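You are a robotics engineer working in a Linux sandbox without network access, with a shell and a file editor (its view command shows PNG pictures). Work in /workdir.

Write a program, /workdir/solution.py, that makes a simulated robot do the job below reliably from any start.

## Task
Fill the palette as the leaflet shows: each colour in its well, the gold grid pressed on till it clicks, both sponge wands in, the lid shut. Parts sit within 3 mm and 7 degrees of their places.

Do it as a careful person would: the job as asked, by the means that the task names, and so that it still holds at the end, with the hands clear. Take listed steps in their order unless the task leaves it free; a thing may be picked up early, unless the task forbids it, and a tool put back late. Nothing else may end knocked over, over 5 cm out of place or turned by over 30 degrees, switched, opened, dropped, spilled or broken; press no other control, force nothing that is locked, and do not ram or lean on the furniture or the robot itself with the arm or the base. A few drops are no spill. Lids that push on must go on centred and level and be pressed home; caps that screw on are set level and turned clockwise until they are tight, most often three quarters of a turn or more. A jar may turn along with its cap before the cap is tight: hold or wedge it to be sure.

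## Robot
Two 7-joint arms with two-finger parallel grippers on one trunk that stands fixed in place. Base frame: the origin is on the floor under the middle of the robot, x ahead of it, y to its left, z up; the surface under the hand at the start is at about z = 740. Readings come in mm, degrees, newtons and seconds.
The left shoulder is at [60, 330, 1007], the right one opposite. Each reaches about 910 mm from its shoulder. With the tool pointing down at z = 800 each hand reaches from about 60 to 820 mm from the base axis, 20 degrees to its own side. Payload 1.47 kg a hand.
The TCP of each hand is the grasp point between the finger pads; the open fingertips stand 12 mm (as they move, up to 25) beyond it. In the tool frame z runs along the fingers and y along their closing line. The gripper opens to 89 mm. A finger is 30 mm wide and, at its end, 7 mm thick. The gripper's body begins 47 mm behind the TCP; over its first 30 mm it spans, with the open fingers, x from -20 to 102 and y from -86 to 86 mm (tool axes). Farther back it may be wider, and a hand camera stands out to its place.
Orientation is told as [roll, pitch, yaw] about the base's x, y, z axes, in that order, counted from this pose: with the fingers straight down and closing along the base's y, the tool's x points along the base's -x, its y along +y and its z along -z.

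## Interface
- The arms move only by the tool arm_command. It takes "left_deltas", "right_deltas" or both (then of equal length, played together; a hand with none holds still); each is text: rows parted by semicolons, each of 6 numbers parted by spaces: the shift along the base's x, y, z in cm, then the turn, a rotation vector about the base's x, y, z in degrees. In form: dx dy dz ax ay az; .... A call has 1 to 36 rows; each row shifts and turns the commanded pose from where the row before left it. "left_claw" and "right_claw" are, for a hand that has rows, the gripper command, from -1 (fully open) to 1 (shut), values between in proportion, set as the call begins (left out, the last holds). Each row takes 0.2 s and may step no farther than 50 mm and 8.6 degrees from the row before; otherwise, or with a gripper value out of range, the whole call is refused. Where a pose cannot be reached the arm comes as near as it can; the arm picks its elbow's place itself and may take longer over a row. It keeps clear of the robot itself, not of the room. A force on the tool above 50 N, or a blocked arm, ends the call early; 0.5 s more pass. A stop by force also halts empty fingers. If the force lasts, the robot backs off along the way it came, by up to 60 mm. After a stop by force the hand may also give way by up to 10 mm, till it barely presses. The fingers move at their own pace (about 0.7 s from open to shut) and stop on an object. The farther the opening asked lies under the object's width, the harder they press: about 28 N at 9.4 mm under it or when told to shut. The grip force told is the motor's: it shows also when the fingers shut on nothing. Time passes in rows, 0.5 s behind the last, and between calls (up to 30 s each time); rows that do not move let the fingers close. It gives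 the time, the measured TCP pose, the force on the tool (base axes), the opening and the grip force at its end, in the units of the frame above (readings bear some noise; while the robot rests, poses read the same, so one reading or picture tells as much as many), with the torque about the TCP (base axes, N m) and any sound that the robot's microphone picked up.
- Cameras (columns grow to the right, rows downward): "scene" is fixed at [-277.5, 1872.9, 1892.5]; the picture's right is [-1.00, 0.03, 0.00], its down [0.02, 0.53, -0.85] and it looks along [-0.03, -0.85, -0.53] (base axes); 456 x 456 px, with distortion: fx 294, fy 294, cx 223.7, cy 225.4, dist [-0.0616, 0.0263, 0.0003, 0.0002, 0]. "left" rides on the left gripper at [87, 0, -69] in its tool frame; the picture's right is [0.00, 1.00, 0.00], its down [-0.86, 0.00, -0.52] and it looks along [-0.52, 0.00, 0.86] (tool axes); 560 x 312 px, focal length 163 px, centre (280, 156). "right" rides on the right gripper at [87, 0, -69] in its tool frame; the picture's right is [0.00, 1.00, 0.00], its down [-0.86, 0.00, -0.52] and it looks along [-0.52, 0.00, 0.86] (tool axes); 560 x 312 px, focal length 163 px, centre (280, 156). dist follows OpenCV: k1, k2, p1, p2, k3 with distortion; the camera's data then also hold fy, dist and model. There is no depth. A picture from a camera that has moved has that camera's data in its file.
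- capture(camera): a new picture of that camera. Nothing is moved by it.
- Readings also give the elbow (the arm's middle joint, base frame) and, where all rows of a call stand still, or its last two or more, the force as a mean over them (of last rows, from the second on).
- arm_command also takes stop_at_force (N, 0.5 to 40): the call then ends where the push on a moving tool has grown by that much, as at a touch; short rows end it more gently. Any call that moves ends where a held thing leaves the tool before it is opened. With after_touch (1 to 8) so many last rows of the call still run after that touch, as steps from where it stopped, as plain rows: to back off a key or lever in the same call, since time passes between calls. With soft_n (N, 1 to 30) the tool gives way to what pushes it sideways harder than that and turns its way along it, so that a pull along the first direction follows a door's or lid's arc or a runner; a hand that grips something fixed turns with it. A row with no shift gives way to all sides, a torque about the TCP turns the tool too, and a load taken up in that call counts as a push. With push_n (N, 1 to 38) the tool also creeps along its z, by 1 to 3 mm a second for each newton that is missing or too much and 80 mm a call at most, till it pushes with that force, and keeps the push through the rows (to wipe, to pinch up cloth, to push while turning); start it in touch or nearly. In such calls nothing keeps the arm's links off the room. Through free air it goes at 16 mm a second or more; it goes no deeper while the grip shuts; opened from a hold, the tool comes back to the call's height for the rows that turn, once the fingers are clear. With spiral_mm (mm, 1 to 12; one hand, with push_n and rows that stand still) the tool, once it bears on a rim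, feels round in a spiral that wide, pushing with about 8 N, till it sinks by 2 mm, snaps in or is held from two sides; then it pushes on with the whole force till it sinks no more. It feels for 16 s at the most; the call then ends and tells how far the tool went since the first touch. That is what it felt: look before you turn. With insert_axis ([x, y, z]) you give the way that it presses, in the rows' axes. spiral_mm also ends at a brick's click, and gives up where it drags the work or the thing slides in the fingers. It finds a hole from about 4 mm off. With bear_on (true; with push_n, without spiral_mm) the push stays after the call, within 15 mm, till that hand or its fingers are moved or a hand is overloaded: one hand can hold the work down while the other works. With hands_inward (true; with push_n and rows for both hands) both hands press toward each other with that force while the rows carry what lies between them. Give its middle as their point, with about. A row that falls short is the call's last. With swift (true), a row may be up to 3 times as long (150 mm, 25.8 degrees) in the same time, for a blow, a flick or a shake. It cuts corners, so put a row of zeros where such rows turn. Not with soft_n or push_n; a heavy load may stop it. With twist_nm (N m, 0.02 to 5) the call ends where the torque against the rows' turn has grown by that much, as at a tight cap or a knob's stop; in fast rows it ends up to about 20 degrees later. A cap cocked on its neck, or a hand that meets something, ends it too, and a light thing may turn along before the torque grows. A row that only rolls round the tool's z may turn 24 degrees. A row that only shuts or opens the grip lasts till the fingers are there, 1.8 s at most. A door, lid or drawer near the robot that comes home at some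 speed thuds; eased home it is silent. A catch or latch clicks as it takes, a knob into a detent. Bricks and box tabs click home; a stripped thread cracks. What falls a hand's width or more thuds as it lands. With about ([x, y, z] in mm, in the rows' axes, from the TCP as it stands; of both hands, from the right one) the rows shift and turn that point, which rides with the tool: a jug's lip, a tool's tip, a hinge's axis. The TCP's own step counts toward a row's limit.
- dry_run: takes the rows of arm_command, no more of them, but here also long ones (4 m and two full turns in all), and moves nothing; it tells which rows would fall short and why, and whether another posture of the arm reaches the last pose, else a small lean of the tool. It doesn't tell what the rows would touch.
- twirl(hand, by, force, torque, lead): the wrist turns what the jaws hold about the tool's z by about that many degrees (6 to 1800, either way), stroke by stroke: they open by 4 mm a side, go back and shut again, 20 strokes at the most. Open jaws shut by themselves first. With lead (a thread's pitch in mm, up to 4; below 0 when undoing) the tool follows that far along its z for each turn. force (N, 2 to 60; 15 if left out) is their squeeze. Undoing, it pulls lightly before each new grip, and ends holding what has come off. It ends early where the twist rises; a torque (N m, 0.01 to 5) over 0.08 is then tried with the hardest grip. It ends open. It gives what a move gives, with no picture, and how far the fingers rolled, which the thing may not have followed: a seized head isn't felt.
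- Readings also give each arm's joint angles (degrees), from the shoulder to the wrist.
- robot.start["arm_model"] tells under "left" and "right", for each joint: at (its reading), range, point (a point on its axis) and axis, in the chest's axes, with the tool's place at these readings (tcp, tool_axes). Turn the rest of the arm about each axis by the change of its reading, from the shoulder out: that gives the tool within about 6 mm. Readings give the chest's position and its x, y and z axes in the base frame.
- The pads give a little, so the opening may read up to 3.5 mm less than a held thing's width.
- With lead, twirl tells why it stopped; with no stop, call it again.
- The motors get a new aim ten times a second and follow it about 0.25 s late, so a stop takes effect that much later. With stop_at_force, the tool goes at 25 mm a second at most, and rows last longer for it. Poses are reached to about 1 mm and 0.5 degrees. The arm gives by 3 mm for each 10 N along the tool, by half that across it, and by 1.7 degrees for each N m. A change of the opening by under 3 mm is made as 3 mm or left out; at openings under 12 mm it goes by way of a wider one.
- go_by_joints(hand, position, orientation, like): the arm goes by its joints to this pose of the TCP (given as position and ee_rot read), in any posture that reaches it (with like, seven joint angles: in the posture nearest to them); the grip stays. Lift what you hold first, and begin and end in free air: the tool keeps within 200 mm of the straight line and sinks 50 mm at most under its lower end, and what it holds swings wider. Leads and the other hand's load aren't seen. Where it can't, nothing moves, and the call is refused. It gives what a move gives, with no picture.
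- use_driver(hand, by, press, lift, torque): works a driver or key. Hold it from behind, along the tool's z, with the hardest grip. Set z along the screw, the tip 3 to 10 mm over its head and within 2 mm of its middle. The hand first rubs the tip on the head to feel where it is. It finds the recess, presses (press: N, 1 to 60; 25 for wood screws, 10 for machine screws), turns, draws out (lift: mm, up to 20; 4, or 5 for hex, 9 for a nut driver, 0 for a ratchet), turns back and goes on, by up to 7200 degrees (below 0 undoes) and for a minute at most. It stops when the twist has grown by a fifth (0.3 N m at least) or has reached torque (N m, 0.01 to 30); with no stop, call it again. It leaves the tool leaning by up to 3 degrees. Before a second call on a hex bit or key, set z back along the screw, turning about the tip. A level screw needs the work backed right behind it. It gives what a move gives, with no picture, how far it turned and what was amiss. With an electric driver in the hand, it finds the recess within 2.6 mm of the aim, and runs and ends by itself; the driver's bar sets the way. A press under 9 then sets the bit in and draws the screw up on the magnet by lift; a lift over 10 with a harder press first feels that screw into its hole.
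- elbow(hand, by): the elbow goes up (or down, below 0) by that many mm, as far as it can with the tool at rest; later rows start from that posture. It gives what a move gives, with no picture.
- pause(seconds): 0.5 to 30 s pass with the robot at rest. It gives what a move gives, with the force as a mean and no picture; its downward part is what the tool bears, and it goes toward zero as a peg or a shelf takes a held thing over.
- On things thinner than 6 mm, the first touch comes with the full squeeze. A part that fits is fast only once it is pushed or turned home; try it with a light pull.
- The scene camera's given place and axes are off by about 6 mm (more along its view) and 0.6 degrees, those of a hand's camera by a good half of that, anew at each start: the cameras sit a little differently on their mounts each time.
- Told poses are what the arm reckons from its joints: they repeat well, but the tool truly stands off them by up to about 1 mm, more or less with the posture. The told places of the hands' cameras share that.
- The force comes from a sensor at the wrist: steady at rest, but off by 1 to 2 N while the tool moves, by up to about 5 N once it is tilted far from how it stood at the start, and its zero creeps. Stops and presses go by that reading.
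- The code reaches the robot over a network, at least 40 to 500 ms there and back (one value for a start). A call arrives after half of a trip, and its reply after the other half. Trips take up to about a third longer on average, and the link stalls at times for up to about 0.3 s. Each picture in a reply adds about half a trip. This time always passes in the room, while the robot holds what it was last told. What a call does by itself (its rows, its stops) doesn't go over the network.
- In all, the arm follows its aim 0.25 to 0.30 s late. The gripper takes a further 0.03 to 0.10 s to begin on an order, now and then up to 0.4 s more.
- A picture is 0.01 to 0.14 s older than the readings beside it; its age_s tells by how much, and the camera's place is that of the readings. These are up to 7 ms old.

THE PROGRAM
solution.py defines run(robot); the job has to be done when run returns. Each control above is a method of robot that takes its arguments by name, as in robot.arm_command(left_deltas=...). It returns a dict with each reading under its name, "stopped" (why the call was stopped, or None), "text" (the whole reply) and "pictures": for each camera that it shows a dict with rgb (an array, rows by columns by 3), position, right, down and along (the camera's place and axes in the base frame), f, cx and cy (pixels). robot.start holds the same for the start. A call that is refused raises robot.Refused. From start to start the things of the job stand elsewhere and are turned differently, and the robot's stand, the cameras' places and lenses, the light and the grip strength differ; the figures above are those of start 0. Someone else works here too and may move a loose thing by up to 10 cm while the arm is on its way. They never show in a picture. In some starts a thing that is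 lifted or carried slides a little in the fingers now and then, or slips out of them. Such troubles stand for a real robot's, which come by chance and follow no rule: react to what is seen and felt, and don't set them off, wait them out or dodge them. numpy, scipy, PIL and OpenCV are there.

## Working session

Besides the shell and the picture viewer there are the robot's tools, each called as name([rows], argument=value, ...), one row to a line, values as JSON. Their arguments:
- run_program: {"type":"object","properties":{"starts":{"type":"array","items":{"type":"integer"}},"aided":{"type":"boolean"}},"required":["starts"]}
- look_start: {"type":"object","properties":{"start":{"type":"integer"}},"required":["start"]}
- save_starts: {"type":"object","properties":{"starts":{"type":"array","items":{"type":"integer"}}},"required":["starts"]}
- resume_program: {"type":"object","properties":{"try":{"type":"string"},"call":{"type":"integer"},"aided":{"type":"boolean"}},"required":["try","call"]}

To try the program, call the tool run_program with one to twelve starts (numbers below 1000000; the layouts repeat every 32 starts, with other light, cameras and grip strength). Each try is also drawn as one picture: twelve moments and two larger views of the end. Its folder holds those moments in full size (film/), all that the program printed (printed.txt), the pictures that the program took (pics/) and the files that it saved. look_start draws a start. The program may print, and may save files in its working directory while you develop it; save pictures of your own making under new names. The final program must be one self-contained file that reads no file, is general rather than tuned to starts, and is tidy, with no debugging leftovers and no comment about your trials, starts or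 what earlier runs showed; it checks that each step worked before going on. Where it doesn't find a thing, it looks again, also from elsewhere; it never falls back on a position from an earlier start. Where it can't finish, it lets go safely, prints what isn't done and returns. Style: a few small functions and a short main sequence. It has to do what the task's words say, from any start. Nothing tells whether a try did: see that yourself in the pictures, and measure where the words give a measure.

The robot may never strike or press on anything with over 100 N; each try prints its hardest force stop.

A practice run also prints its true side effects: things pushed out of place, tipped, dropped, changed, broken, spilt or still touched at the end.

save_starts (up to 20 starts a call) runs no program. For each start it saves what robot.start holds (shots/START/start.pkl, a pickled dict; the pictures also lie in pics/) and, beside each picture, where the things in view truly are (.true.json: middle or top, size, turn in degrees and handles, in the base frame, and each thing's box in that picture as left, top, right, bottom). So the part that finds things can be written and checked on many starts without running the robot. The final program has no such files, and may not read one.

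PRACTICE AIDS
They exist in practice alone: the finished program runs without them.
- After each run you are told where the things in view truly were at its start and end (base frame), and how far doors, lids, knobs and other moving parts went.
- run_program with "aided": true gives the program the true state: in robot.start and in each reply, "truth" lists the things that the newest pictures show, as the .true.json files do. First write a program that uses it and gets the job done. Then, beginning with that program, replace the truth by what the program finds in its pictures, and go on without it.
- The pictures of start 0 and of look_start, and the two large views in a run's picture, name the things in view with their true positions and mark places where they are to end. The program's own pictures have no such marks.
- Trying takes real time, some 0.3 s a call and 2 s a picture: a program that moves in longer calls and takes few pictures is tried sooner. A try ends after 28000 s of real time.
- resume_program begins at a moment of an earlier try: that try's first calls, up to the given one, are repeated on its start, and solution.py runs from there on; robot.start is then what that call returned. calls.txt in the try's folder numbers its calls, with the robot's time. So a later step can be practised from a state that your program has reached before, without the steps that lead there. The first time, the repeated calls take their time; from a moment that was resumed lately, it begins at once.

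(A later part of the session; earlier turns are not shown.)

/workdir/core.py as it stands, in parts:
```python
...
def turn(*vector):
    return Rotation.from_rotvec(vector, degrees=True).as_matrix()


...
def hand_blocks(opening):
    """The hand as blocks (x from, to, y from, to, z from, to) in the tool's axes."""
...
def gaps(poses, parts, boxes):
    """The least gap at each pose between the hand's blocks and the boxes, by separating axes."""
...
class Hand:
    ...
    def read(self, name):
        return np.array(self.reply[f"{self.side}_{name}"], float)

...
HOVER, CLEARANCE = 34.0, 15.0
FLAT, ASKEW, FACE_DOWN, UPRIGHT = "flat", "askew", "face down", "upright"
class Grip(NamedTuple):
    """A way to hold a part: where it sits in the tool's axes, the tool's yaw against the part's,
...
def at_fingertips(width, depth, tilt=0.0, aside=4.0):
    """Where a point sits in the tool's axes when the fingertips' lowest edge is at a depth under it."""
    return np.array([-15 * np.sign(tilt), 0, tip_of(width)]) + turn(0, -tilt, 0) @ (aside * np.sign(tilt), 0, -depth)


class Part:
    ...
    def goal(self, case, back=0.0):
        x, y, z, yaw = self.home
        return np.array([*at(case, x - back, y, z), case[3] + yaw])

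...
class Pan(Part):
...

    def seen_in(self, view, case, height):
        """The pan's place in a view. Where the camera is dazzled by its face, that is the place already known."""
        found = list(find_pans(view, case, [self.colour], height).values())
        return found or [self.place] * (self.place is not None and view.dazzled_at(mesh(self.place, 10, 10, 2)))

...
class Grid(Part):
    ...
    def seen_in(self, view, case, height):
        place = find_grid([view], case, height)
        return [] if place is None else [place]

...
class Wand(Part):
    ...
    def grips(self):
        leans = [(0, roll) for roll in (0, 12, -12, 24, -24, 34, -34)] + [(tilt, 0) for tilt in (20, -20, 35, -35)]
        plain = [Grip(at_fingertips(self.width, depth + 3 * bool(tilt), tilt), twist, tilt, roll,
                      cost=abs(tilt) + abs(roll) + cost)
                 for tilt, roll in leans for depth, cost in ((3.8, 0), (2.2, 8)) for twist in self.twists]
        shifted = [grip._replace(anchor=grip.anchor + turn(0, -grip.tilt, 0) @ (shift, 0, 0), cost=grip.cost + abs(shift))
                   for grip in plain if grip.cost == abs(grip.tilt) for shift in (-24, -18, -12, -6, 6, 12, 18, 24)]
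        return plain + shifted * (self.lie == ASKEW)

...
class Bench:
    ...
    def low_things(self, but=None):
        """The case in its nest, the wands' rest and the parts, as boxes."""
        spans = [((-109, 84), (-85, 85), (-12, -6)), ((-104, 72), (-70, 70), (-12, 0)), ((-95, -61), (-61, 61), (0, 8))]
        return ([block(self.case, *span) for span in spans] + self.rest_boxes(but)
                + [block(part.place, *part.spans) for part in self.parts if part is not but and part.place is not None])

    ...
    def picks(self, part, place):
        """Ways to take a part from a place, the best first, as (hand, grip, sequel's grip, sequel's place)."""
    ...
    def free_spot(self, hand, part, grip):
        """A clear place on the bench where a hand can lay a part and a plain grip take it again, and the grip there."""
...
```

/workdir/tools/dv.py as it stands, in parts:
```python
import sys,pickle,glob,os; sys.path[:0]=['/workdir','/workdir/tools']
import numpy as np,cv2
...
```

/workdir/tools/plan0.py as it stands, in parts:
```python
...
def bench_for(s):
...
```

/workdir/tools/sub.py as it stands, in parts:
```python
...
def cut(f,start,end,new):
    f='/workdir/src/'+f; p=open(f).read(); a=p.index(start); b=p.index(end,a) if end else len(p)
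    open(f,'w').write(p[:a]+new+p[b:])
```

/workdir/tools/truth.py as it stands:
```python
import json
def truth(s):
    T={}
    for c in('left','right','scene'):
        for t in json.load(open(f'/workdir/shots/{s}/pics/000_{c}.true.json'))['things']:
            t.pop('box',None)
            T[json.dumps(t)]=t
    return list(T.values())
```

```bash
cd /workdir && python - <<'E'
import sys,glob; sys.path[:0]=['/workdir/tools']
from sub import sub,cut
cut('p4_parts.py','        plain = [Grip(at_fingertips(self.width, depth + 3','    def seen_in(self, view, case, height):\n        return find_wands','''        ways = [(*lean, depth, 0) for lean in leans for depth in (3.8, 2.2)]
        if self.lie == ASKEW:
            ways += [(tilt, 0, 3.8, shift) for tilt in (0, 20, -20, 35, -35) for shift in range(-24, 25, 6) if shift]
        return [Grip(at_fingertips(self.width, depth + 3 * bool(tilt), tilt) + turn(0, -tilt, 0) @ (shift, 0, 0),
                     twist, tilt, roll, cost=abs(tilt) + abs(roll) + abs(shift) + 5 * (3.8 - depth))
                for tilt, roll, depth, shift in ways for twist in self.twists]

''')
E
python tools/dv.py; awk 'length>120' core.py
cat > tools/t65.py <<'E'
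import sys,time; sys.path[:0]=['/workdir','/workdir/tools']
from plan0 import *
for s,k,pl in ((25,1,(642.8,-323.8,758,108)),(29,1,(661.6,-295.4,756,60)),(0,1,(707,-296,757,85)),(0,0,(677,-263,758,74))):
    b=bench_for(s); b.active=b.hands['right']
    for p in b.pans+[b.grid]: p.place=p.goal(b.case); p.seated=True
    if len(b.rest)<2: print(s,'one wand only')
    w=b.wands[int(np.argmin([np.linalg.norm(x.place[:2]-pl[:2]) if x.place is not None else 1e9 for x in b.wands[::-1]]))^1] if s!=25 else b.wands[1]
    w.place=np.array(pl,float); w.lie=ASKEW
    t0=time.process_time(); P=b.picks(w,w.place); t=time.process_time()-t0
    for h,g,_,_ in P[:3]:
        pose=g.pose(h.side,w.place); print(s,h.side,g.anchor.round(),g.twist,g.tilt,g.roll,'room %.1f'%gaps(pose,hand_blocks(w.approach),b.low_things(w))[0],'cpu %.1f'%t)
    h,g=P[0][:2]; h.aim=g.pose(h.side,w.place,HOVER); g=g._replace(anchor=g.anchor+turn(0,-g.tilt,0)@(0,0,-2)); h.load=(w,g); w.place=None
    h.reply=dict(h.reply); h.reply[h.side+'_grip_width']=5.8
    print('   spot',b.free_spot(h,w,g)[1].round())
E
python tools/t65.py
```

```text
25 right [ 0.  0. 23.] 180 0 0 room -2.4 cpu 0.2
25 right [ 0.  0. 23.] 0 0 0 room -2.4 cpu 0.2
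25 right [-12.   0.  21.] 180 0 0 room -2.7 cpu 0.2
   spot [ 518. -240.  744.    0.]
29 right [31.  0. 12.] 0 -20 0 room 5.0 cpu 0.2
29 right [-31.   0.  12.] 180 20 0 room 5.0 cpu 0.2
29 right [-23.   0.  11.] 0 35 0 room 4.0 cpu 0.2
   spot [ 518. -190.  744.    0.]
0 right [-31.   0.  12.] 0 20 0 room 6.0 cpu 0.2
0 right [31.  0. 12.] 180 -20 0 room 6.0 cpu 0.2
0 right [26.  0. 14.] 180 -20 0 room 3.5 cpu 0.2
   spot [ 568. -190.  744.    0.]
0 right [ 0.  0. 21.] 180 0 0 room 3.0 cpu 0.2
0 right [ 0.  0. 21.] 0 0 0 room 3.0 cpu 0.2
0 right [ 0.  0. 23.] 180 0 0 room 3.0 cpu 0.2
   spot [ 568. -190.  744.    0.]
```

```bash
cd /workdir && cp tools/wandsol.py solution.py
```

```text
(no output)
```

run_program(starts=[3001,3004,3005,3008,3010,3011,3012,3013], aided=true)

```text
start 3001: the program ran to its end; ended at 916 s after 460 calls; force stops 0; side effects: none; picture: runs/045_start3001/film.png
truly, at the start (base frame, mm): cream colour pan middle [743.0, -179.0, 744.0], turned 171.0 degrees; yellow colour pan middle [399.0, -260.0, 744.0], turned 113.0 degrees; orange colour pan middle [537.0, -232.0, 744.0], turned 97.0 degrees; pink colour pan middle [419.0, -200.0, 744.0], turned -152.0 degrees; red colour pan middle [746.0, -320.0, 744.0], turned -154.0 degrees; brown colour pan middle [432.0, -23.0, 744.0], turned 168.0 degrees; green colour pan middle [543.0, -412.0, 744.0], turned 50.0 degrees; blue colour pan middle [489.0, 157.0, 744.0], turned -85.0 degrees; purple colour pan middle [415.0, -126.0, 744.0], turned -132.0 degrees; sponge wand middle [617.0, -311.0, 755.0], turned 176.0 degrees; sponge wand middle [661.0, -314.0, 755.0], turned 176.0 degrees; gold grid middle [652.0, 118.0, 744.0], turned 108.0 degrees; palette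 lid middle [681.0, -120.0, 839.0], turned to 112.0 degrees (shut 0.0, open 112.0); applicator rest middle [639.0, -312.0, 748.0], turned -94.0 degrees; palette case middle [572.0, -120.0, 754.0], turned -90.0 degrees; serum bottle middle [526.0, 250.0, 778.0], turned -84.0 degrees
truly, at the end (base frame, mm): cream colour pan middle [624.0, -82.0, 752.0], turned 180.0 degrees; yellow colour pan middle [625.0, -121.0, 752.0], turned 90.0 degrees; orange colour pan middle [624.0, -159.0, 752.0], turned 180.0 degrees; pink colour pan middle [587.0, -83.0, 752.0], turned -90.0 degrees; red colour pan middle [587.0, -121.0, 752.0], turned -90.0 degrees; brown colour pan middle [586.0, -159.0, 752.0], turned 180.0 degrees; green colour pan middle [549.0, -82.0, 752.0], turned 90.0 degrees; blue colour pan middle [549.0, -121.0, 752.0], turned 180.0 degrees; purple colour pan middle [548.0, -158.0, 752.0], turned -180.0 degrees; sponge wand middle [501.0, -121.0, 754.0], turned 180.0 degrees; sponge wand middle [516.0, -120.0, 754.0], turned 180.0 degrees; gold grid middle [587.0, -120.0, 756.0], turned 90.0 degrees; palette lid middle [569.0, -120.0, 762.0], turned to -0.0 degrees (shut 0.0, open 112.0); palette case middle [573.0, -120.0, 754.0], turned -90.0 degrees; applicator rest middle [639.0, -312.0, 748.0], turned -94.0 degrees; leaflet middle [911.0, -131.0, 873.0], turned -93.0 degrees
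truly, parts that move: palette lid turns from 0 (shut) to 112 (open) degrees: 112 at the start, -0 to 112 on the way, -0 at the end
[0] MODE pan on rest
[81] STAGED drop yellow pan [ 660. -351.  841.  -67.    0.    0.]
[81] staged
[306] the gold grid does not go in
[321] the fingers can't get down to the gold grid
[382] the inner wand has been displaced

start 3004: the program ran to its end; ended at 780 s after 426 calls; force stops 0; side effects: none; picture: runs/045_start3004/film.png
truly, at the start (base frame, mm): cream colour pan middle [433.0, -23.0, 744.0], turned 8.0 degrees; yellow colour pan middle [728.0, -450.0, 744.0], turned -16.0 degrees; orange colour pan middle [521.0, -277.0, 744.0], turned -124.0 degrees; pink colour pan middle [570.0, 76.0, 744.0], turned -97.0 degrees; red colour pan middle [493.0, -1.0, 744.0], turned -19.0 degrees; brown colour pan middle [564.0, 192.0, 744.0], turned -74.0 degrees; green colour pan middle [635.0, -240.0, 744.0], turned -9.0 degrees; blue colour pan middle [696.0, 179.0, 744.0], turned -78.0 degrees; purple colour pan middle [461.0, -309.0, 744.0], turned 87.0 degrees; sponge wand middle [666.0, -334.0, 755.0], turned 169.0 degrees; sponge wand middle [710.0, -342.0, 755.0], turned 169.0 degrees; gold grid middle [689.0, 64.0, 744.0], turned -99.0 degrees; balm stick middle [446.0, 250.0, 771.0], turned -84.0 degrees; cream jar middle [511.0, 250.0, 760.0], turned -84.0 degrees; serum bottle middle [576.0, 250.0, 778.0], turned -84.0 degrees; soap carton middle [646.0, 250.0, 765.0], turned -84.0 degrees
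truly, at the end (base frame, mm): cream colour pan middle [674.0, -81.0, 752.0], turned 180.0 degrees; yellow colour pan middle [675.0, -119.0, 752.0], turned 90.0 degrees; orange colour pan middle [674.0, -158.0, 752.0], turned -90.0 degrees; pink colour pan middle [637.0, -81.0, 752.0], turned -90.0 degrees; red colour pan middle [636.0, -119.0, 752.0], turned 0.0 degrees; brown colour pan middle [636.0, -157.0, 752.0], turned -90.0 degrees; green colour pan middle [599.0, -81.0, 752.0], turned 90.0 degrees; blue colour pan middle [599.0, -119.0, 752.0], turned 180.0 degrees; purple colour pan middle [599.0, -157.0, 752.0], turned -180.0 degrees; sponge wand middle [551.0, -120.0, 754.0], turned -180.0 degrees; sponge wand middle [566.0, -120.0, 754.0], turned 0.0 degrees; gold grid middle [637.0, -119.0, 756.0], turned -90.0 degrees; palette lid middle [619.0, -119.0, 762.0], turned to -0.0 degrees (shut 0.0, open 112.0); palette case middle [623.0, -119.0, 754.0], turned -90.0 degrees; applicator rest middle [687.0, -334.0, 748.0], turned -99.0 degrees; leaflet middle [953.0, -168.0, 873.0], turned -94.0 degrees
truly, parts that move: palette lid turns from 0 (shut) to 112 (open) degrees: 112 at the start, -0 to 112 on the way, -0 at the end
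[0] MODE pan on rest
[38] STAGED drop cream pan [ 703. -378.  858.    8.    0.    0.]
[38] staged
[58] the fingers missed the cream pan
[79] the right hand was stopped in row 3 (right hand): the held thing left the tool
[340] the inner wand has been displaced

start 3005: the program ran to its end; ended at 742 s after 406 calls; force stops 0; side effects: none; picture: runs/045_start3005/film.png
truly, at the start (base frame, mm): cream colour pan middle [429.0, -95.0, 744.0], turned 50.0 degrees; yellow colour pan middle [699.0, -189.0, 744.0], turned -117.0 degrees; orange colour pan middle [542.0, -295.0, 744.0], turned -110.0 degrees; pink colour pan middle [389.0, -22.0, 744.0], turned -11.0 degrees; red colour pan middle [456.0, -178.0, 744.0], turned -140.0 degrees; brown colour pan middle [725.0, -100.0, 744.0], turned -153.0 degrees; green colour pan middle [782.0, 34.0, 744.0], turned -117.0 degrees; blue colour pan middle [423.0, 35.0, 744.0], turned 50.0 degrees; purple colour pan middle [431.0, 125.0, 744.0], turned -20.0 degrees; sponge wand middle [625.0, -298.0, 755.0], turned 156.0 degrees; sponge wand middle [665.0, -316.0, 755.0], turned 156.0 degrees; gold grid middle [644.0, 156.0, 744.0], turned -76.0 degrees; palette lid middle [681.0, -70.0, 839.0], turned to 112.0 degrees (shut 0.0, open 112.0); palette case middle [572.0, -70.0, 754.0], turned -90.0 degrees; serum bottle middle [526.0, 300.0, 778.0], turned -84.0 degrees; cream jar middle [461.0, 300.0, 760.0], turned -84.0 degrees
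truly, at the end (base frame, mm): cream colour pan middle [625.0, -31.0, 752.0], turned 90.0 degrees; yellow colour pan middle [625.0, -69.0, 752.0], turned -90.0 degrees; orange colour pan middle [625.0, -107.0, 752.0], turned -90.0 degrees; pink colour pan middle [586.0, -31.0, 752.0], turned 0.0 degrees; red colour pan middle [587.0, -69.0, 752.0], turned 0.0 degrees; brown colour pan middle [587.0, -107.0, 752.0], turned -90.0 degrees; green colour pan middle [549.0, -31.0, 752.0], turned -90.0 degrees; blue colour pan middle [549.0, -69.0, 752.0], turned 90.0 degrees; purple colour pan middle [549.0, -108.0, 752.0], turned 1.0 degrees; sponge wand middle [501.0, -70.0, 754.0], turned 0.0 degrees; sponge wand middle [516.0, -69.0, 754.0], turned 0.0 degrees; gold grid middle [587.0, -69.0, 756.0], turned -90.0 degrees; palette lid middle [569.0, -69.0, 762.0], turned to -0.0 degrees (shut 0.0, open 112.0); palette case middle [573.0, -69.0, 754.0], turned -90.0 degrees; balm stick middle [396.0, 300.0, 771.0], turned -84.0 degrees; applicator rest middle [645.0, -307.0, 748.0], turned -114.0 degrees
truly, parts that move: palette lid turns from 0 (shut) to 112 (open) degrees: 112 at the start, -0 to 112 on the way, -0 at the end
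[0] MODE on twin
[321] STAGED drop inner wand [ 636. -291.  811. -131.    0.    0.]
[321] staged

start 3008: the program ran to its end; ended at 1034 s after 487 calls; force stops 0; side effects: none; picture: runs/045_start3008/film.png
truly, at the start (base frame, mm): cream colour pan middle [543.0, -204.0, 744.0], turned 132.0 degrees; yellow colour pan middle [450.0, -238.0, 744.0], turned -135.0 degrees; orange colour pan middle [578.0, -284.0, 744.0], turned 174.0 degrees; pink colour pan middle [484.0, -108.0, 744.0], turned -43.0 degrees; red colour pan middle [608.0, -225.0, 744.0], turned -74.0 degrees; brown colour pan middle [707.0, 44.0, 744.0], turned 72.0 degrees; green colour pan middle [475.0, 20.0, 744.0], turned 121.0 degrees; blue colour pan middle [461.0, 182.0, 744.0], turned 26.0 degrees; purple colour pan middle [778.0, -110.0, 744.0], turned -31.0 degrees; sponge wand middle [677.0, -263.0, 755.0], turned 164.0 degrees; sponge wand middle [719.0, -276.0, 755.0], turned 164.0 degrees; gold grid middle [657.0, 172.0, 744.0], turned 132.0 degrees; balm stick middle [446.0, 300.0, 771.0], turned -84.0 degrees; applicator rest middle [698.0, -269.0, 748.0], turned -106.0 degrees; cream jar middle [511.0, 300.0, 760.0], turned -84.0 degrees; palette case middle [622.0, -70.0, 754.0], turned -90.0 degrees
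truly, at the end (base frame, mm): cream colour pan middle [674.0, -31.0, 752.0], turned -180.0 degrees; yellow colour pan middle [674.0, -70.0, 752.0], turned -89.0 degrees; orange colour pan middle [675.0, -107.0, 752.0], turned -90.0 degrees; pink colour pan middle [636.0, -32.0, 752.0], turned 0.0 degrees; red colour pan middle [636.0, -70.0, 752.0], turned 1.0 degrees; brown colour pan middle [637.0, -108.0, 752.0], turned -179.0 degrees; green colour pan middle [598.0, -32.0, 752.0], turned -180.0 degrees; blue colour pan middle [599.0, -70.0, 752.0], turned 0.0 degrees; purple colour pan middle [599.0, -108.0, 752.0], turned 91.0 degrees; sponge wand middle [551.0, -71.0, 754.0], turned -179.0 degrees; sponge wand middle [566.0, -72.0, 754.0], turned -179.0 degrees; gold grid middle [636.0, -70.0, 756.0], turned 91.0 degrees; palette lid middle [619.0, -70.0, 762.0], turned to -0.0 degrees (shut 0.0, open 112.0); palette case middle [623.0, -70.0, 754.0], turned -89.0 degrees; applicator rest middle [699.0, -268.0, 748.0], turned -106.0 degrees; leaflet middle [939.0, -109.0, 873.0], turned -90.0 degrees
truly, parts that move: palette lid turns from 0 (shut) to 112 (open) degrees: 112 at the start, -0 to 112 on the way, -0 at the end
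[0] MODE pan on rest
[64] STAGED drop cream pan [ 712. -305.  861.  -48.    0.    0.]
[64] staged
[134] the fingers missed the cream pan
[350] the gold grid is not where it was
[404] the inner wand has been displaced

start 3010: the program ran to its end; ended at 846 s after 452 calls; force stops 0; side effects: none; picture: runs/045_start3010/film.png
truly, at the start (base frame, mm): cream colour pan middle [441.0, -109.0, 744.0], turned 0.0 degrees; yellow colour pan middle [544.0, -263.0, 744.0], turned 105.0 degrees; orange colour pan middle [535.0, -196.0, 744.0], turned -105.0 degrees; pink colour pan middle [571.0, 74.0, 744.0], turned 47.0 degrees; red colour pan middle [543.0, -361.0, 744.0], turned -39.0 degrees; brown colour pan middle [442.0, 84.0, 744.0], turned 43.0 degrees; green colour pan middle [609.0, -367.0, 744.0], turned -25.0 degrees; blue colour pan middle [465.0, -221.0, 744.0], turned -178.0 degrees; purple colour pan middle [733.0, -181.0, 744.0], turned -96.0 degrees; sponge wand middle [652.0, -278.0, 755.0], turned -176.0 degrees; sponge wand middle [696.0, -275.0, 755.0], turned -176.0 degrees; gold grid middle [716.0, 192.0, 744.0], turned 7.0 degrees; palette case middle [622.0, -70.0, 754.0], turned -90.0 degrees; balm stick middle [446.0, 300.0, 771.0], turned -84.0 degrees; palette lid middle [731.0, -70.0, 839.0], turned to 112.0 degrees (shut 0.0, open 112.0); cream jar middle [511.0, 300.0, 760.0], turned -84.0 degrees
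truly, at the end (base frame, mm): cream colour pan middle [674.0, -31.0, 752.0], turned 1.0 degrees; yellow colour pan middle [674.0, -69.0, 752.0], turned 91.0 degrees; orange colour pan middle [675.0, -107.0, 752.0], turned -90.0 degrees; pink colour pan middle [636.0, -32.0, 752.0], turned 91.0 degrees; red colour pan middle [636.0, -70.0, 752.0], turned 1.0 degrees; brown colour pan middle [637.0, -108.0, 752.0], turned 91.0 degrees; green colour pan middle [597.0, -32.0, 752.0], turned 1.0 degrees; blue colour pan middle [599.0, -70.0, 752.0], turned -179.0 degrees; purple colour pan middle [599.0, -108.0, 752.0], turned -90.0 degrees; sponge wand middle [551.0, -71.0, 754.0], turned 0.0 degrees; sponge wand middle [566.0, -70.0, 754.0], turned -179.0 degrees; gold grid middle [636.0, -70.0, 756.0], turned 1.0 degrees; palette lid middle [619.0, -70.0, 762.0], turned to -0.0 degrees (shut 0.0, open 112.0); palette case middle [623.0, -70.0, 754.0], turned -89.0 degrees; applicator rest middle [668.0, -277.0, 748.0], turned -83.0 degrees; leaflet middle [948.0, -46.0, 873.0], turned -88.0 degrees
truly, parts that move: palette lid turns from 0 (shut) to 112 (open) degrees: 112 at the start, -0 to 112 on the way, -0 at the end
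[0] MODE pan on rest
[50] the yellow pan is not where it was
[72] STAGED drop yellow pan [ 693. -244.  857.  -72.    0.    0.]
[72] staged
[93] the fingers missed the yellow pan
[348] the inner wand has been displaced
[352] the outer wand has been displaced

start 3011: the program ran to its end; ended at 711 s after 400 calls; force stops 0; side effects: none; picture: runs/045_start3011/film.png
truly, at the start (base frame, mm): cream colour pan middle [381.0, -9.0, 744.0], turned -88.0 degrees; yellow colour pan middle [392.0, -306.0, 744.0], turned -144.0 degrees; orange colour pan middle [454.0, 8.0, 744.0], turned 163.0 degrees; pink colour pan middle [433.0, 174.0, 744.0], turned 173.0 degrees; red colour pan middle [737.0, -203.0, 744.0], turned 10.0 degrees; brown colour pan middle [381.0, 163.0, 744.0], turned 113.0 degrees; green colour pan middle [669.0, -188.0, 744.0], turned -28.0 degrees; blue colour pan middle [455.0, -173.0, 744.0], turned -48.0 degrees; purple colour pan middle [414.0, -68.0, 744.0], turned -21.0 degrees; sponge wand middle [626.0, -314.0, 755.0], turned -151.0 degrees; sponge wand middle [664.0, -293.0, 755.0], turned -151.0 degrees; gold grid middle [600.0, 123.0, 744.0], turned -44.0 degrees; balm stick middle [396.0, 300.0, 771.0], turned -84.0 degrees; palette lid middle [681.0, -70.0, 839.0], turned to 112.0 degrees (shut 0.0, open 112.0); palette case middle [572.0, -70.0, 754.0], turned -90.0 degrees; serum bottle middle [526.0, 300.0, 778.0], turned -84.0 degrees
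truly, at the end (base frame, mm): cream colour pan middle [625.0, -31.0, 752.0], turned -90.0 degrees; yellow colour pan middle [625.0, -69.0, 752.0], turned 180.0 degrees; orange colour pan middle [625.0, -107.0, 752.0], turned -180.0 degrees; pink colour pan middle [586.0, -31.0, 752.0], turned -180.0 degrees; red colour pan middle [587.0, -69.0, 752.0], turned -90.0 degrees; brown colour pan middle [587.0, -108.0, 752.0], turned 90.0 degrees; green colour pan middle [548.0, -31.0, 752.0], turned 90.0 degrees; blue colour pan middle [549.0, -70.0, 752.0], turned 90.0 degrees; purple colour pan middle [549.0, -107.0, 752.0], turned 0.0 degrees; sponge wand middle [501.0, -69.0, 754.0], turned 180.0 degrees; sponge wand middle [516.0, -69.0, 754.0], turned 180.0 degrees; gold grid middle [587.0, -69.0, 756.0], turned 0.0 degrees; palette lid middle [569.0, -69.0, 762.0], turned to -0.0 degrees (shut 0.0, open 112.0); palette case middle [573.0, -69.0, 754.0], turned -90.0 degrees; leaflet middle [881.0, -66.0, 873.0], turned -86.0 degrees; balm stick middle [396.0, 300.0, 771.0], turned -84.0 degrees
truly, parts that move: palette lid turns from 0 (shut) to 112 (open) degrees: 112 at the start, 0 to 112 on the way, -0 at the end
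[0] MODE pan on rest
[60] STAGED drop yellow pan [ 641. -344.  864.  -55.   -0.   -0.]
[60] staged
[319] the outer wand has been displaced

start 3012: the program ran to its end; ended at 736 s after 357 calls; force stops 0; side effects: none; picture: runs/045_start3012/film.png
truly, at the start (base frame, mm): cream colour pan middle [501.0, 79.0, 744.0], turned -159.0 degrees; yellow colour pan middle [427.0, 19.0, 744.0], turned 171.0 degrees; orange colour pan middle [528.0, -272.0, 744.0], turned -134.0 degrees; pink colour pan middle [564.0, 11.0, 744.0], turned -17.0 degrees; red colour pan middle [719.0, -353.0, 744.0], turned 97.0 degrees; brown colour pan middle [572.0, 153.0, 744.0], turned -9.0 degrees; green colour pan middle [412.0, -297.0, 744.0], turned -72.0 degrees; blue colour pan middle [443.0, -128.0, 744.0], turned -70.0 degrees; sponge wand middle [575.0, -360.0, 755.0], turned 176.0 degrees; sponge wand middle [619.0, -363.0, 755.0], turned 176.0 degrees; gold grid middle [691.0, 103.0, 744.0], turned 138.0 degrees; serum bottle middle [526.0, 250.0, 778.0], turned -84.0 degrees; cream jar middle [461.0, 250.0, 760.0], turned -84.0 degrees; balm stick middle [396.0, 250.0, 771.0], turned -84.0 degrees; soap carton middle [596.0, 250.0, 765.0], turned -84.0 degrees; applicator rest middle [596.0, -361.0, 748.0], turned -94.0 degrees
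truly, at the end (base frame, mm): cream colour pan middle [624.0, -81.0, 752.0], turned -180.0 degrees; yellow colour pan middle [625.0, -119.0, 752.0], turned 180.0 degrees; orange colour pan middle [625.0, -157.0, 752.0], turned -90.0 degrees; pink colour pan middle [587.0, -81.0, 752.0], turned 0.0 degrees; red colour pan middle [587.0, -119.0, 752.0], turned -180.0 degrees; brown colour pan middle [587.0, -157.0, 752.0], turned 0.0 degrees; green colour pan middle [549.0, -81.0, 752.0], turned 0.0 degrees; blue colour pan middle [549.0, -119.0, 752.0], turned -90.0 degrees; purple colour pan middle [549.0, -157.0, 752.0], turned 90.0 degrees; sponge wand middle [516.0, -119.0, 754.0], turned -180.0 degrees; sponge wand middle [502.0, -121.0, 754.0], turned -180.0 degrees; gold grid middle [587.0, -119.0, 756.0], turned -180.0 degrees; palette lid middle [569.0, -119.0, 762.0], turned to -0.0 degrees (shut 0.0, open 112.0); palette case middle [573.0, -119.0, 754.0], turned -90.0 degrees; applicator rest middle [597.0, -362.0, 748.0], turned -93.0 degrees; leaflet middle [917.0, -113.0, 873.0], turned -91.0 degrees
truly, parts that move: palette lid turns from 0 (shut) to 112 (open) degrees: 112 at the start, -0 to 112 on the way, -0 at the end
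[0] MODE wrong slot
[30] the purple pan is not where it was
[52] no clear way for the right hand
[307] STAGED
[307] staged

start 3013: the program ran to its end; ended at 758 s after 390 calls; force stops 0; side effects: none; picture: runs/045_start3013/film.png
truly, at the start (base frame, mm): cream colour pan middle [483.0, -32.0, 744.0], turned -109.0 degrees; yellow colour pan middle [420.0, -54.0, 744.0], turned -84.0 degrees; orange colour pan middle [485.0, 34.0, 744.0], turned 34.0 degrees; pink colour pan middle [627.0, 62.0, 744.0], turned 23.0 degrees; red colour pan middle [498.0, -178.0, 744.0], turned 74.0 degrees; brown colour pan middle [568.0, 60.0, 744.0], turned -19.0 degrees; green colour pan middle [562.0, -200.0, 744.0], turned -179.0 degrees; blue colour pan middle [577.0, 218.0, 744.0], turned 150.0 degrees; purple colour pan middle [538.0, 117.0, 744.0], turned 67.0 degrees; sponge wand middle [615.0, -314.0, 755.0], turned 151.0 degrees; sponge wand middle [653.0, -335.0, 755.0], turned 151.0 degrees; gold grid middle [737.0, 166.0, 744.0], turned -101.0 degrees; balm stick middle [446.0, 300.0, 771.0], turned -84.0 degrees; cream jar middle [511.0, 300.0, 760.0], turned -84.0 degrees; serum bottle middle [576.0, 300.0, 778.0], turned -84.0 degrees; palette case middle [622.0, -70.0, 754.0], turned -90.0 degrees
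truly, at the end (base frame, mm): cream colour pan middle [675.0, -31.0, 752.0], turned 0.0 degrees; yellow colour pan middle [675.0, -69.0, 752.0], turned -90.0 degrees; orange colour pan middle [675.0, -107.0, 752.0], turned 90.0 degrees; pink colour pan middle [636.0, -31.0, 752.0], turned 0.0 degrees; red colour pan middle [636.0, -69.0, 752.0], turned 180.0 degrees; brown colour pan middle [637.0, -107.0, 752.0], turned 0.0 degrees; green colour pan middle [598.0, -31.0, 752.0], turned -180.0 degrees; blue colour pan middle [598.0, -69.0, 752.0], turned 90.0 degrees; purple colour pan middle [598.0, -107.0, 752.0], turned 0.0 degrees; sponge wand middle [551.0, -69.0, 754.0], turned -180.0 degrees; sponge wand middle [567.0, -70.0, 754.0], turned -180.0 degrees; gold grid middle [637.0, -69.0, 756.0], turned -90.0 degrees; palette lid middle [619.0, -69.0, 762.0], turned to -0.0 degrees (shut 0.0, open 112.0); palette case middle [623.0, -69.0, 754.0], turned -90.0 degrees; balm stick middle [446.0, 300.0, 771.0], turned -84.0 degrees; applicator rest middle [634.0, -322.0, 748.0], turned -120.0 degrees
truly, parts that move: palette lid turns from 0 (shut) to 112 (open) degrees: 112 at the start, -0 to 112 on the way, -0 at the end
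[0] MODE pan on rest
[38] STAGED drop cream pan [ 597. -343.  855.  -20.   -0.    0.]
[38] staged
[84] the yellow pan is not where it was
[303] the outer wand has been displaced
```

```bash
cd /workdir && cp candidate_v7.py solution.py
```

```text
(no output)
```

```bash
cd /workdir && python tools/dv.py >/dev/null 2>&1; ls; wc -l core.py solution.py; diff <(cat core.py) candidate_v7.py | head -200
```

```text
__pycache__
candidate_v6.py
candidate_v7.py
core.py
core_v1.py
dev.py
fallback_v2.py
fallback_v5.py
pics
runs
shots
solution.py
src
src_v1
src_v2
src_v3
src_v4
src_v5
src_v6
src_v7
start0
tools
view
  1639 core.py
  1600 solution.py
  3239 total
839c839
<     def is_home(self, case, place):
---
>     def at_home(self, case):
841c841
<         return self.is_near(place, goal, self.leeway, 7) and abs(place[2] - goal[2]) < 4.5
---
>         return self.is_near(self.place, goal, self.leeway, 7) and abs(self.place[2] - goal[2]) < 4.5
941,946c941,943
<         ways = [(*lean, depth, 0) for lean in leans for depth in (3.8, 2.2)]
<         if self.lie == ASKEW:
<             ways += [(tilt, 0, 3.8, shift) for tilt in (0, 20, -20, 35, -35) for shift in range(-24, 25, 6) if shift]
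<         return [Grip(at_fingertips(self.width, depth + 3 * bool(tilt), tilt) + turn(0, -tilt, 0) @ (shift, 0, 0),
<                      twist, tilt, roll, cost=abs(tilt) + abs(roll) + abs(shift) + 5 * (3.8 - depth))
<                 for tilt, roll, depth, shift in ways for twist in self.twists]
---
>         return [Grip(at_fingertips(self.width, depth + 3 * bool(tilt), tilt), twist, tilt, roll,
>                      cost=abs(tilt) + abs(roll) + cost)
>                 for tilt, roll in leans for depth, cost in ((3.8, 0), (2.2, 8)) for twist in self.twists]
989,996c986,987
<     def rest_boxes(self, part=None):
<         """The wands' rest: as a whole, or for a wand that has left its notches, as a plate with two ribs."""
<         if not isinstance(part, Wand) or part.place is None:
<             return [block(wand, (-44, 44), (-18, 18), (-15, 3)) for wand in self.rest]
<         if part.lie == FLAT and part.place[2] > TABLE + 12:
<             return []
<         return [block(wand, x, (-22, 22), (-15, top)) for wand in self.rest
<                 for x, top in (((-35, 35), -11), ((-26, -18), 3), ((18, 26), 3))]
---
>     def rest_boxes(self):
>         return [block(wand, (-44, 44), (-18, 18), (-15, 3)) for wand in self.rest]
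1001c992,993
<         return ([block(self.case, *span) for span in spans] + self.rest_boxes(but)
---
>         on_rest = isinstance(but, Wand) and but.place is not None and but.place[2] > TABLE + 12
>         return ([block(self.case, *span) for span in spans] + ([] if on_rest else self.rest_boxes())
1192c1184
<             options = self.workable(hand, part, spot + (0, 0, 7, 0), grips, tall + low, [])
---
>             options = self.workable(hand, part, spot + (0, 0, 4, 0), grips, tall + low, [])
1252,1259d1243
< def look_round(bench, part, near):
<     """Looks for a part from all round a point. Gives whether it was found, and the views."""
<     views = tour(bench, bench.stops_round(near))
<     twins = [(wand.place, 9) for wand in bench.wands if part in bench.wands and wand is not part
<              and wand.place is not None]
<     return bool(views) and part.search(views, near, partial(bench.vacant, twins)), views
< 
< 
1265,1266c1249,1251
<     found, views = look_round(bench, part, near)
<     if found:
---
>     views = tour(bench, bench.stops_round(near))
>     twins = [(wand.place, 9) for wand in bench.wands if part in bench.wands and wand.place is not None]
>     if views and part.search(views, near, partial(bench.vacant, twins)):
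1269,1270d1253
<         if part in bench.wands:
<             look_round(bench, part, part.place)
1478c1461
<     """Finds a lost part. One that is in its home stays there; a pan has to feel so too, and a wand may be in either."""
---
>     """Finds a lost part. One that is in its home stays there; a pan has to feel so too."""
1480,1485c1463,1465
<     for owner in bench.wands if part in bench.wands else [part]:
<         seems_in = part.lie == ASKEW and not owner.seated and owner.is_home(bench.case, part.place)
<         if seems_in and (part not in bench.pans or press(bench, *part.home[:3], 5.0) < 1):
<             part.place, part.lie, part.lost_at = owner.place, owner.lie, owner.lost_at
<             owner.place, owner.lie, owner.seated = owner.goal(bench.case), FLAT, True
<             return
---
>     seems_in = part.lie == ASKEW and part.at_home(bench.case)
>     if seems_in and (part not in bench.pans or press(bench, *part.home[:3], 5.0) < 1):
>         part.place, part.lie, part.seated, part.lost_at = part.goal(bench.case), FLAT, True, None
1559,1578d1538
< def check_wands(bench):
<     """Takes any wand for lost that is no longer seen in its place, unless a search has just found it there."""
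<     for wand in [wand for wand in bench.wands if wand.place is not None and wand.lost_at is None]:
<         stops = sorted(bench.stops_round(wand.place), key=lambda stop: abs(stop[1][3] - bench.active.aim[3]))
<         views = (view for stop in stops[:2] for view in tour(bench, [stop]))
<         seen = (place for view in views for place in wand.seen_in(view, bench.case, wand.place[2]))
<         if stops and not any(wand.is_near(place, wand.place, 5.0, 7.0) for place in seen):
<             print(f"the {wand.name} has been displaced")
<             wand.lose(wand.place)
< 
< 
< def lay_wands(bench):
<     """Goes on with the wands, and makes sure of both before each try. Tells whether both are in."""
<     check_wands(bench)
<     loose = [wand for wand in bench.wands if not wand.seated]
<     if loose:
<         advance(bench, loose[0])
<     return not loose
< 
< 
1632c1592,1593
<         persist(bench, lay_wands, tries=32)
---
>         for wand in bench.wands:
>             persist(bench, advance, wand)
```

```bash
cd /workdir && rm -rf src_v8 && cp -r src src_v8 && cp core.py candidate_v8.py && cp core.py solution.py && awk 'length>120' solution.py | wc -l; grep -n "truth\|open(\|pickle\|np.load\|imread\|imwrite\|\.save" solution.py; python -m pyflakes solution.py 2>&1 | head; python -c "import ast;ast.parse(open('solution.py').read());print('ok')"; tail -45 solution.py
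```

```text
0
python3.13: No module named pyflakes
ok

def persist(bench, step, *arguments, tries=24):
    """Repeats a step till it tells that it is done. After a trouble it recovers first."""
    troubled = False
    for _ in range(tries):
        try:
            if troubled:
                recover(bench)
            troubled = False
            if step(bench, *arguments):
                return
        except Trouble as trouble:
            print(trouble)
            troubled = True
    raise Stuck("a step failed again and again")


def withdraw(bench):
    """Lets down what is still held, and leaves the right hand high over the palette and the left one aside."""
    hand = bench.active
    if hand.load:
        hand.touch(make_pose([*hand.aim[:2], TABLE], hand.aim[3], hand.aim[4:]))
        hand.grip(hand.load[0].release)
        hand.load = None
        hand.draw_back(HOVER)
    bench.travel(bench.hands["right"], bench.pose(10, 0, 215, 0), OPEN)
    return True


def run(robot):
    hands, bench = {side: Hand(robot, side) for side in SHOULDERS}, None
    try:
        bench = Bench(hands, find_case(robot, hands))
        persist(bench, survey, tries=2)
        for pan in bench.pans:
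            persist(bench, advance, pan)
        persist(bench, fit_grid, tries=4)
        persist(bench, lay_wands, tries=32)
        persist(bench, shut_lid, tries=5)
    except (Stuck, Trouble) as reason:
        left = [f"the {part.name} is not in" for part in bench.parts if not part.seated] if bench else ["no part is in"]
        print(f"Not done, as {reason}:", ", ".join([*left, "the lid is not shut."]))
    if bench and bench.active:
        with suppress(Stuck):
            persist(bench, withdraw, tries=3)
```

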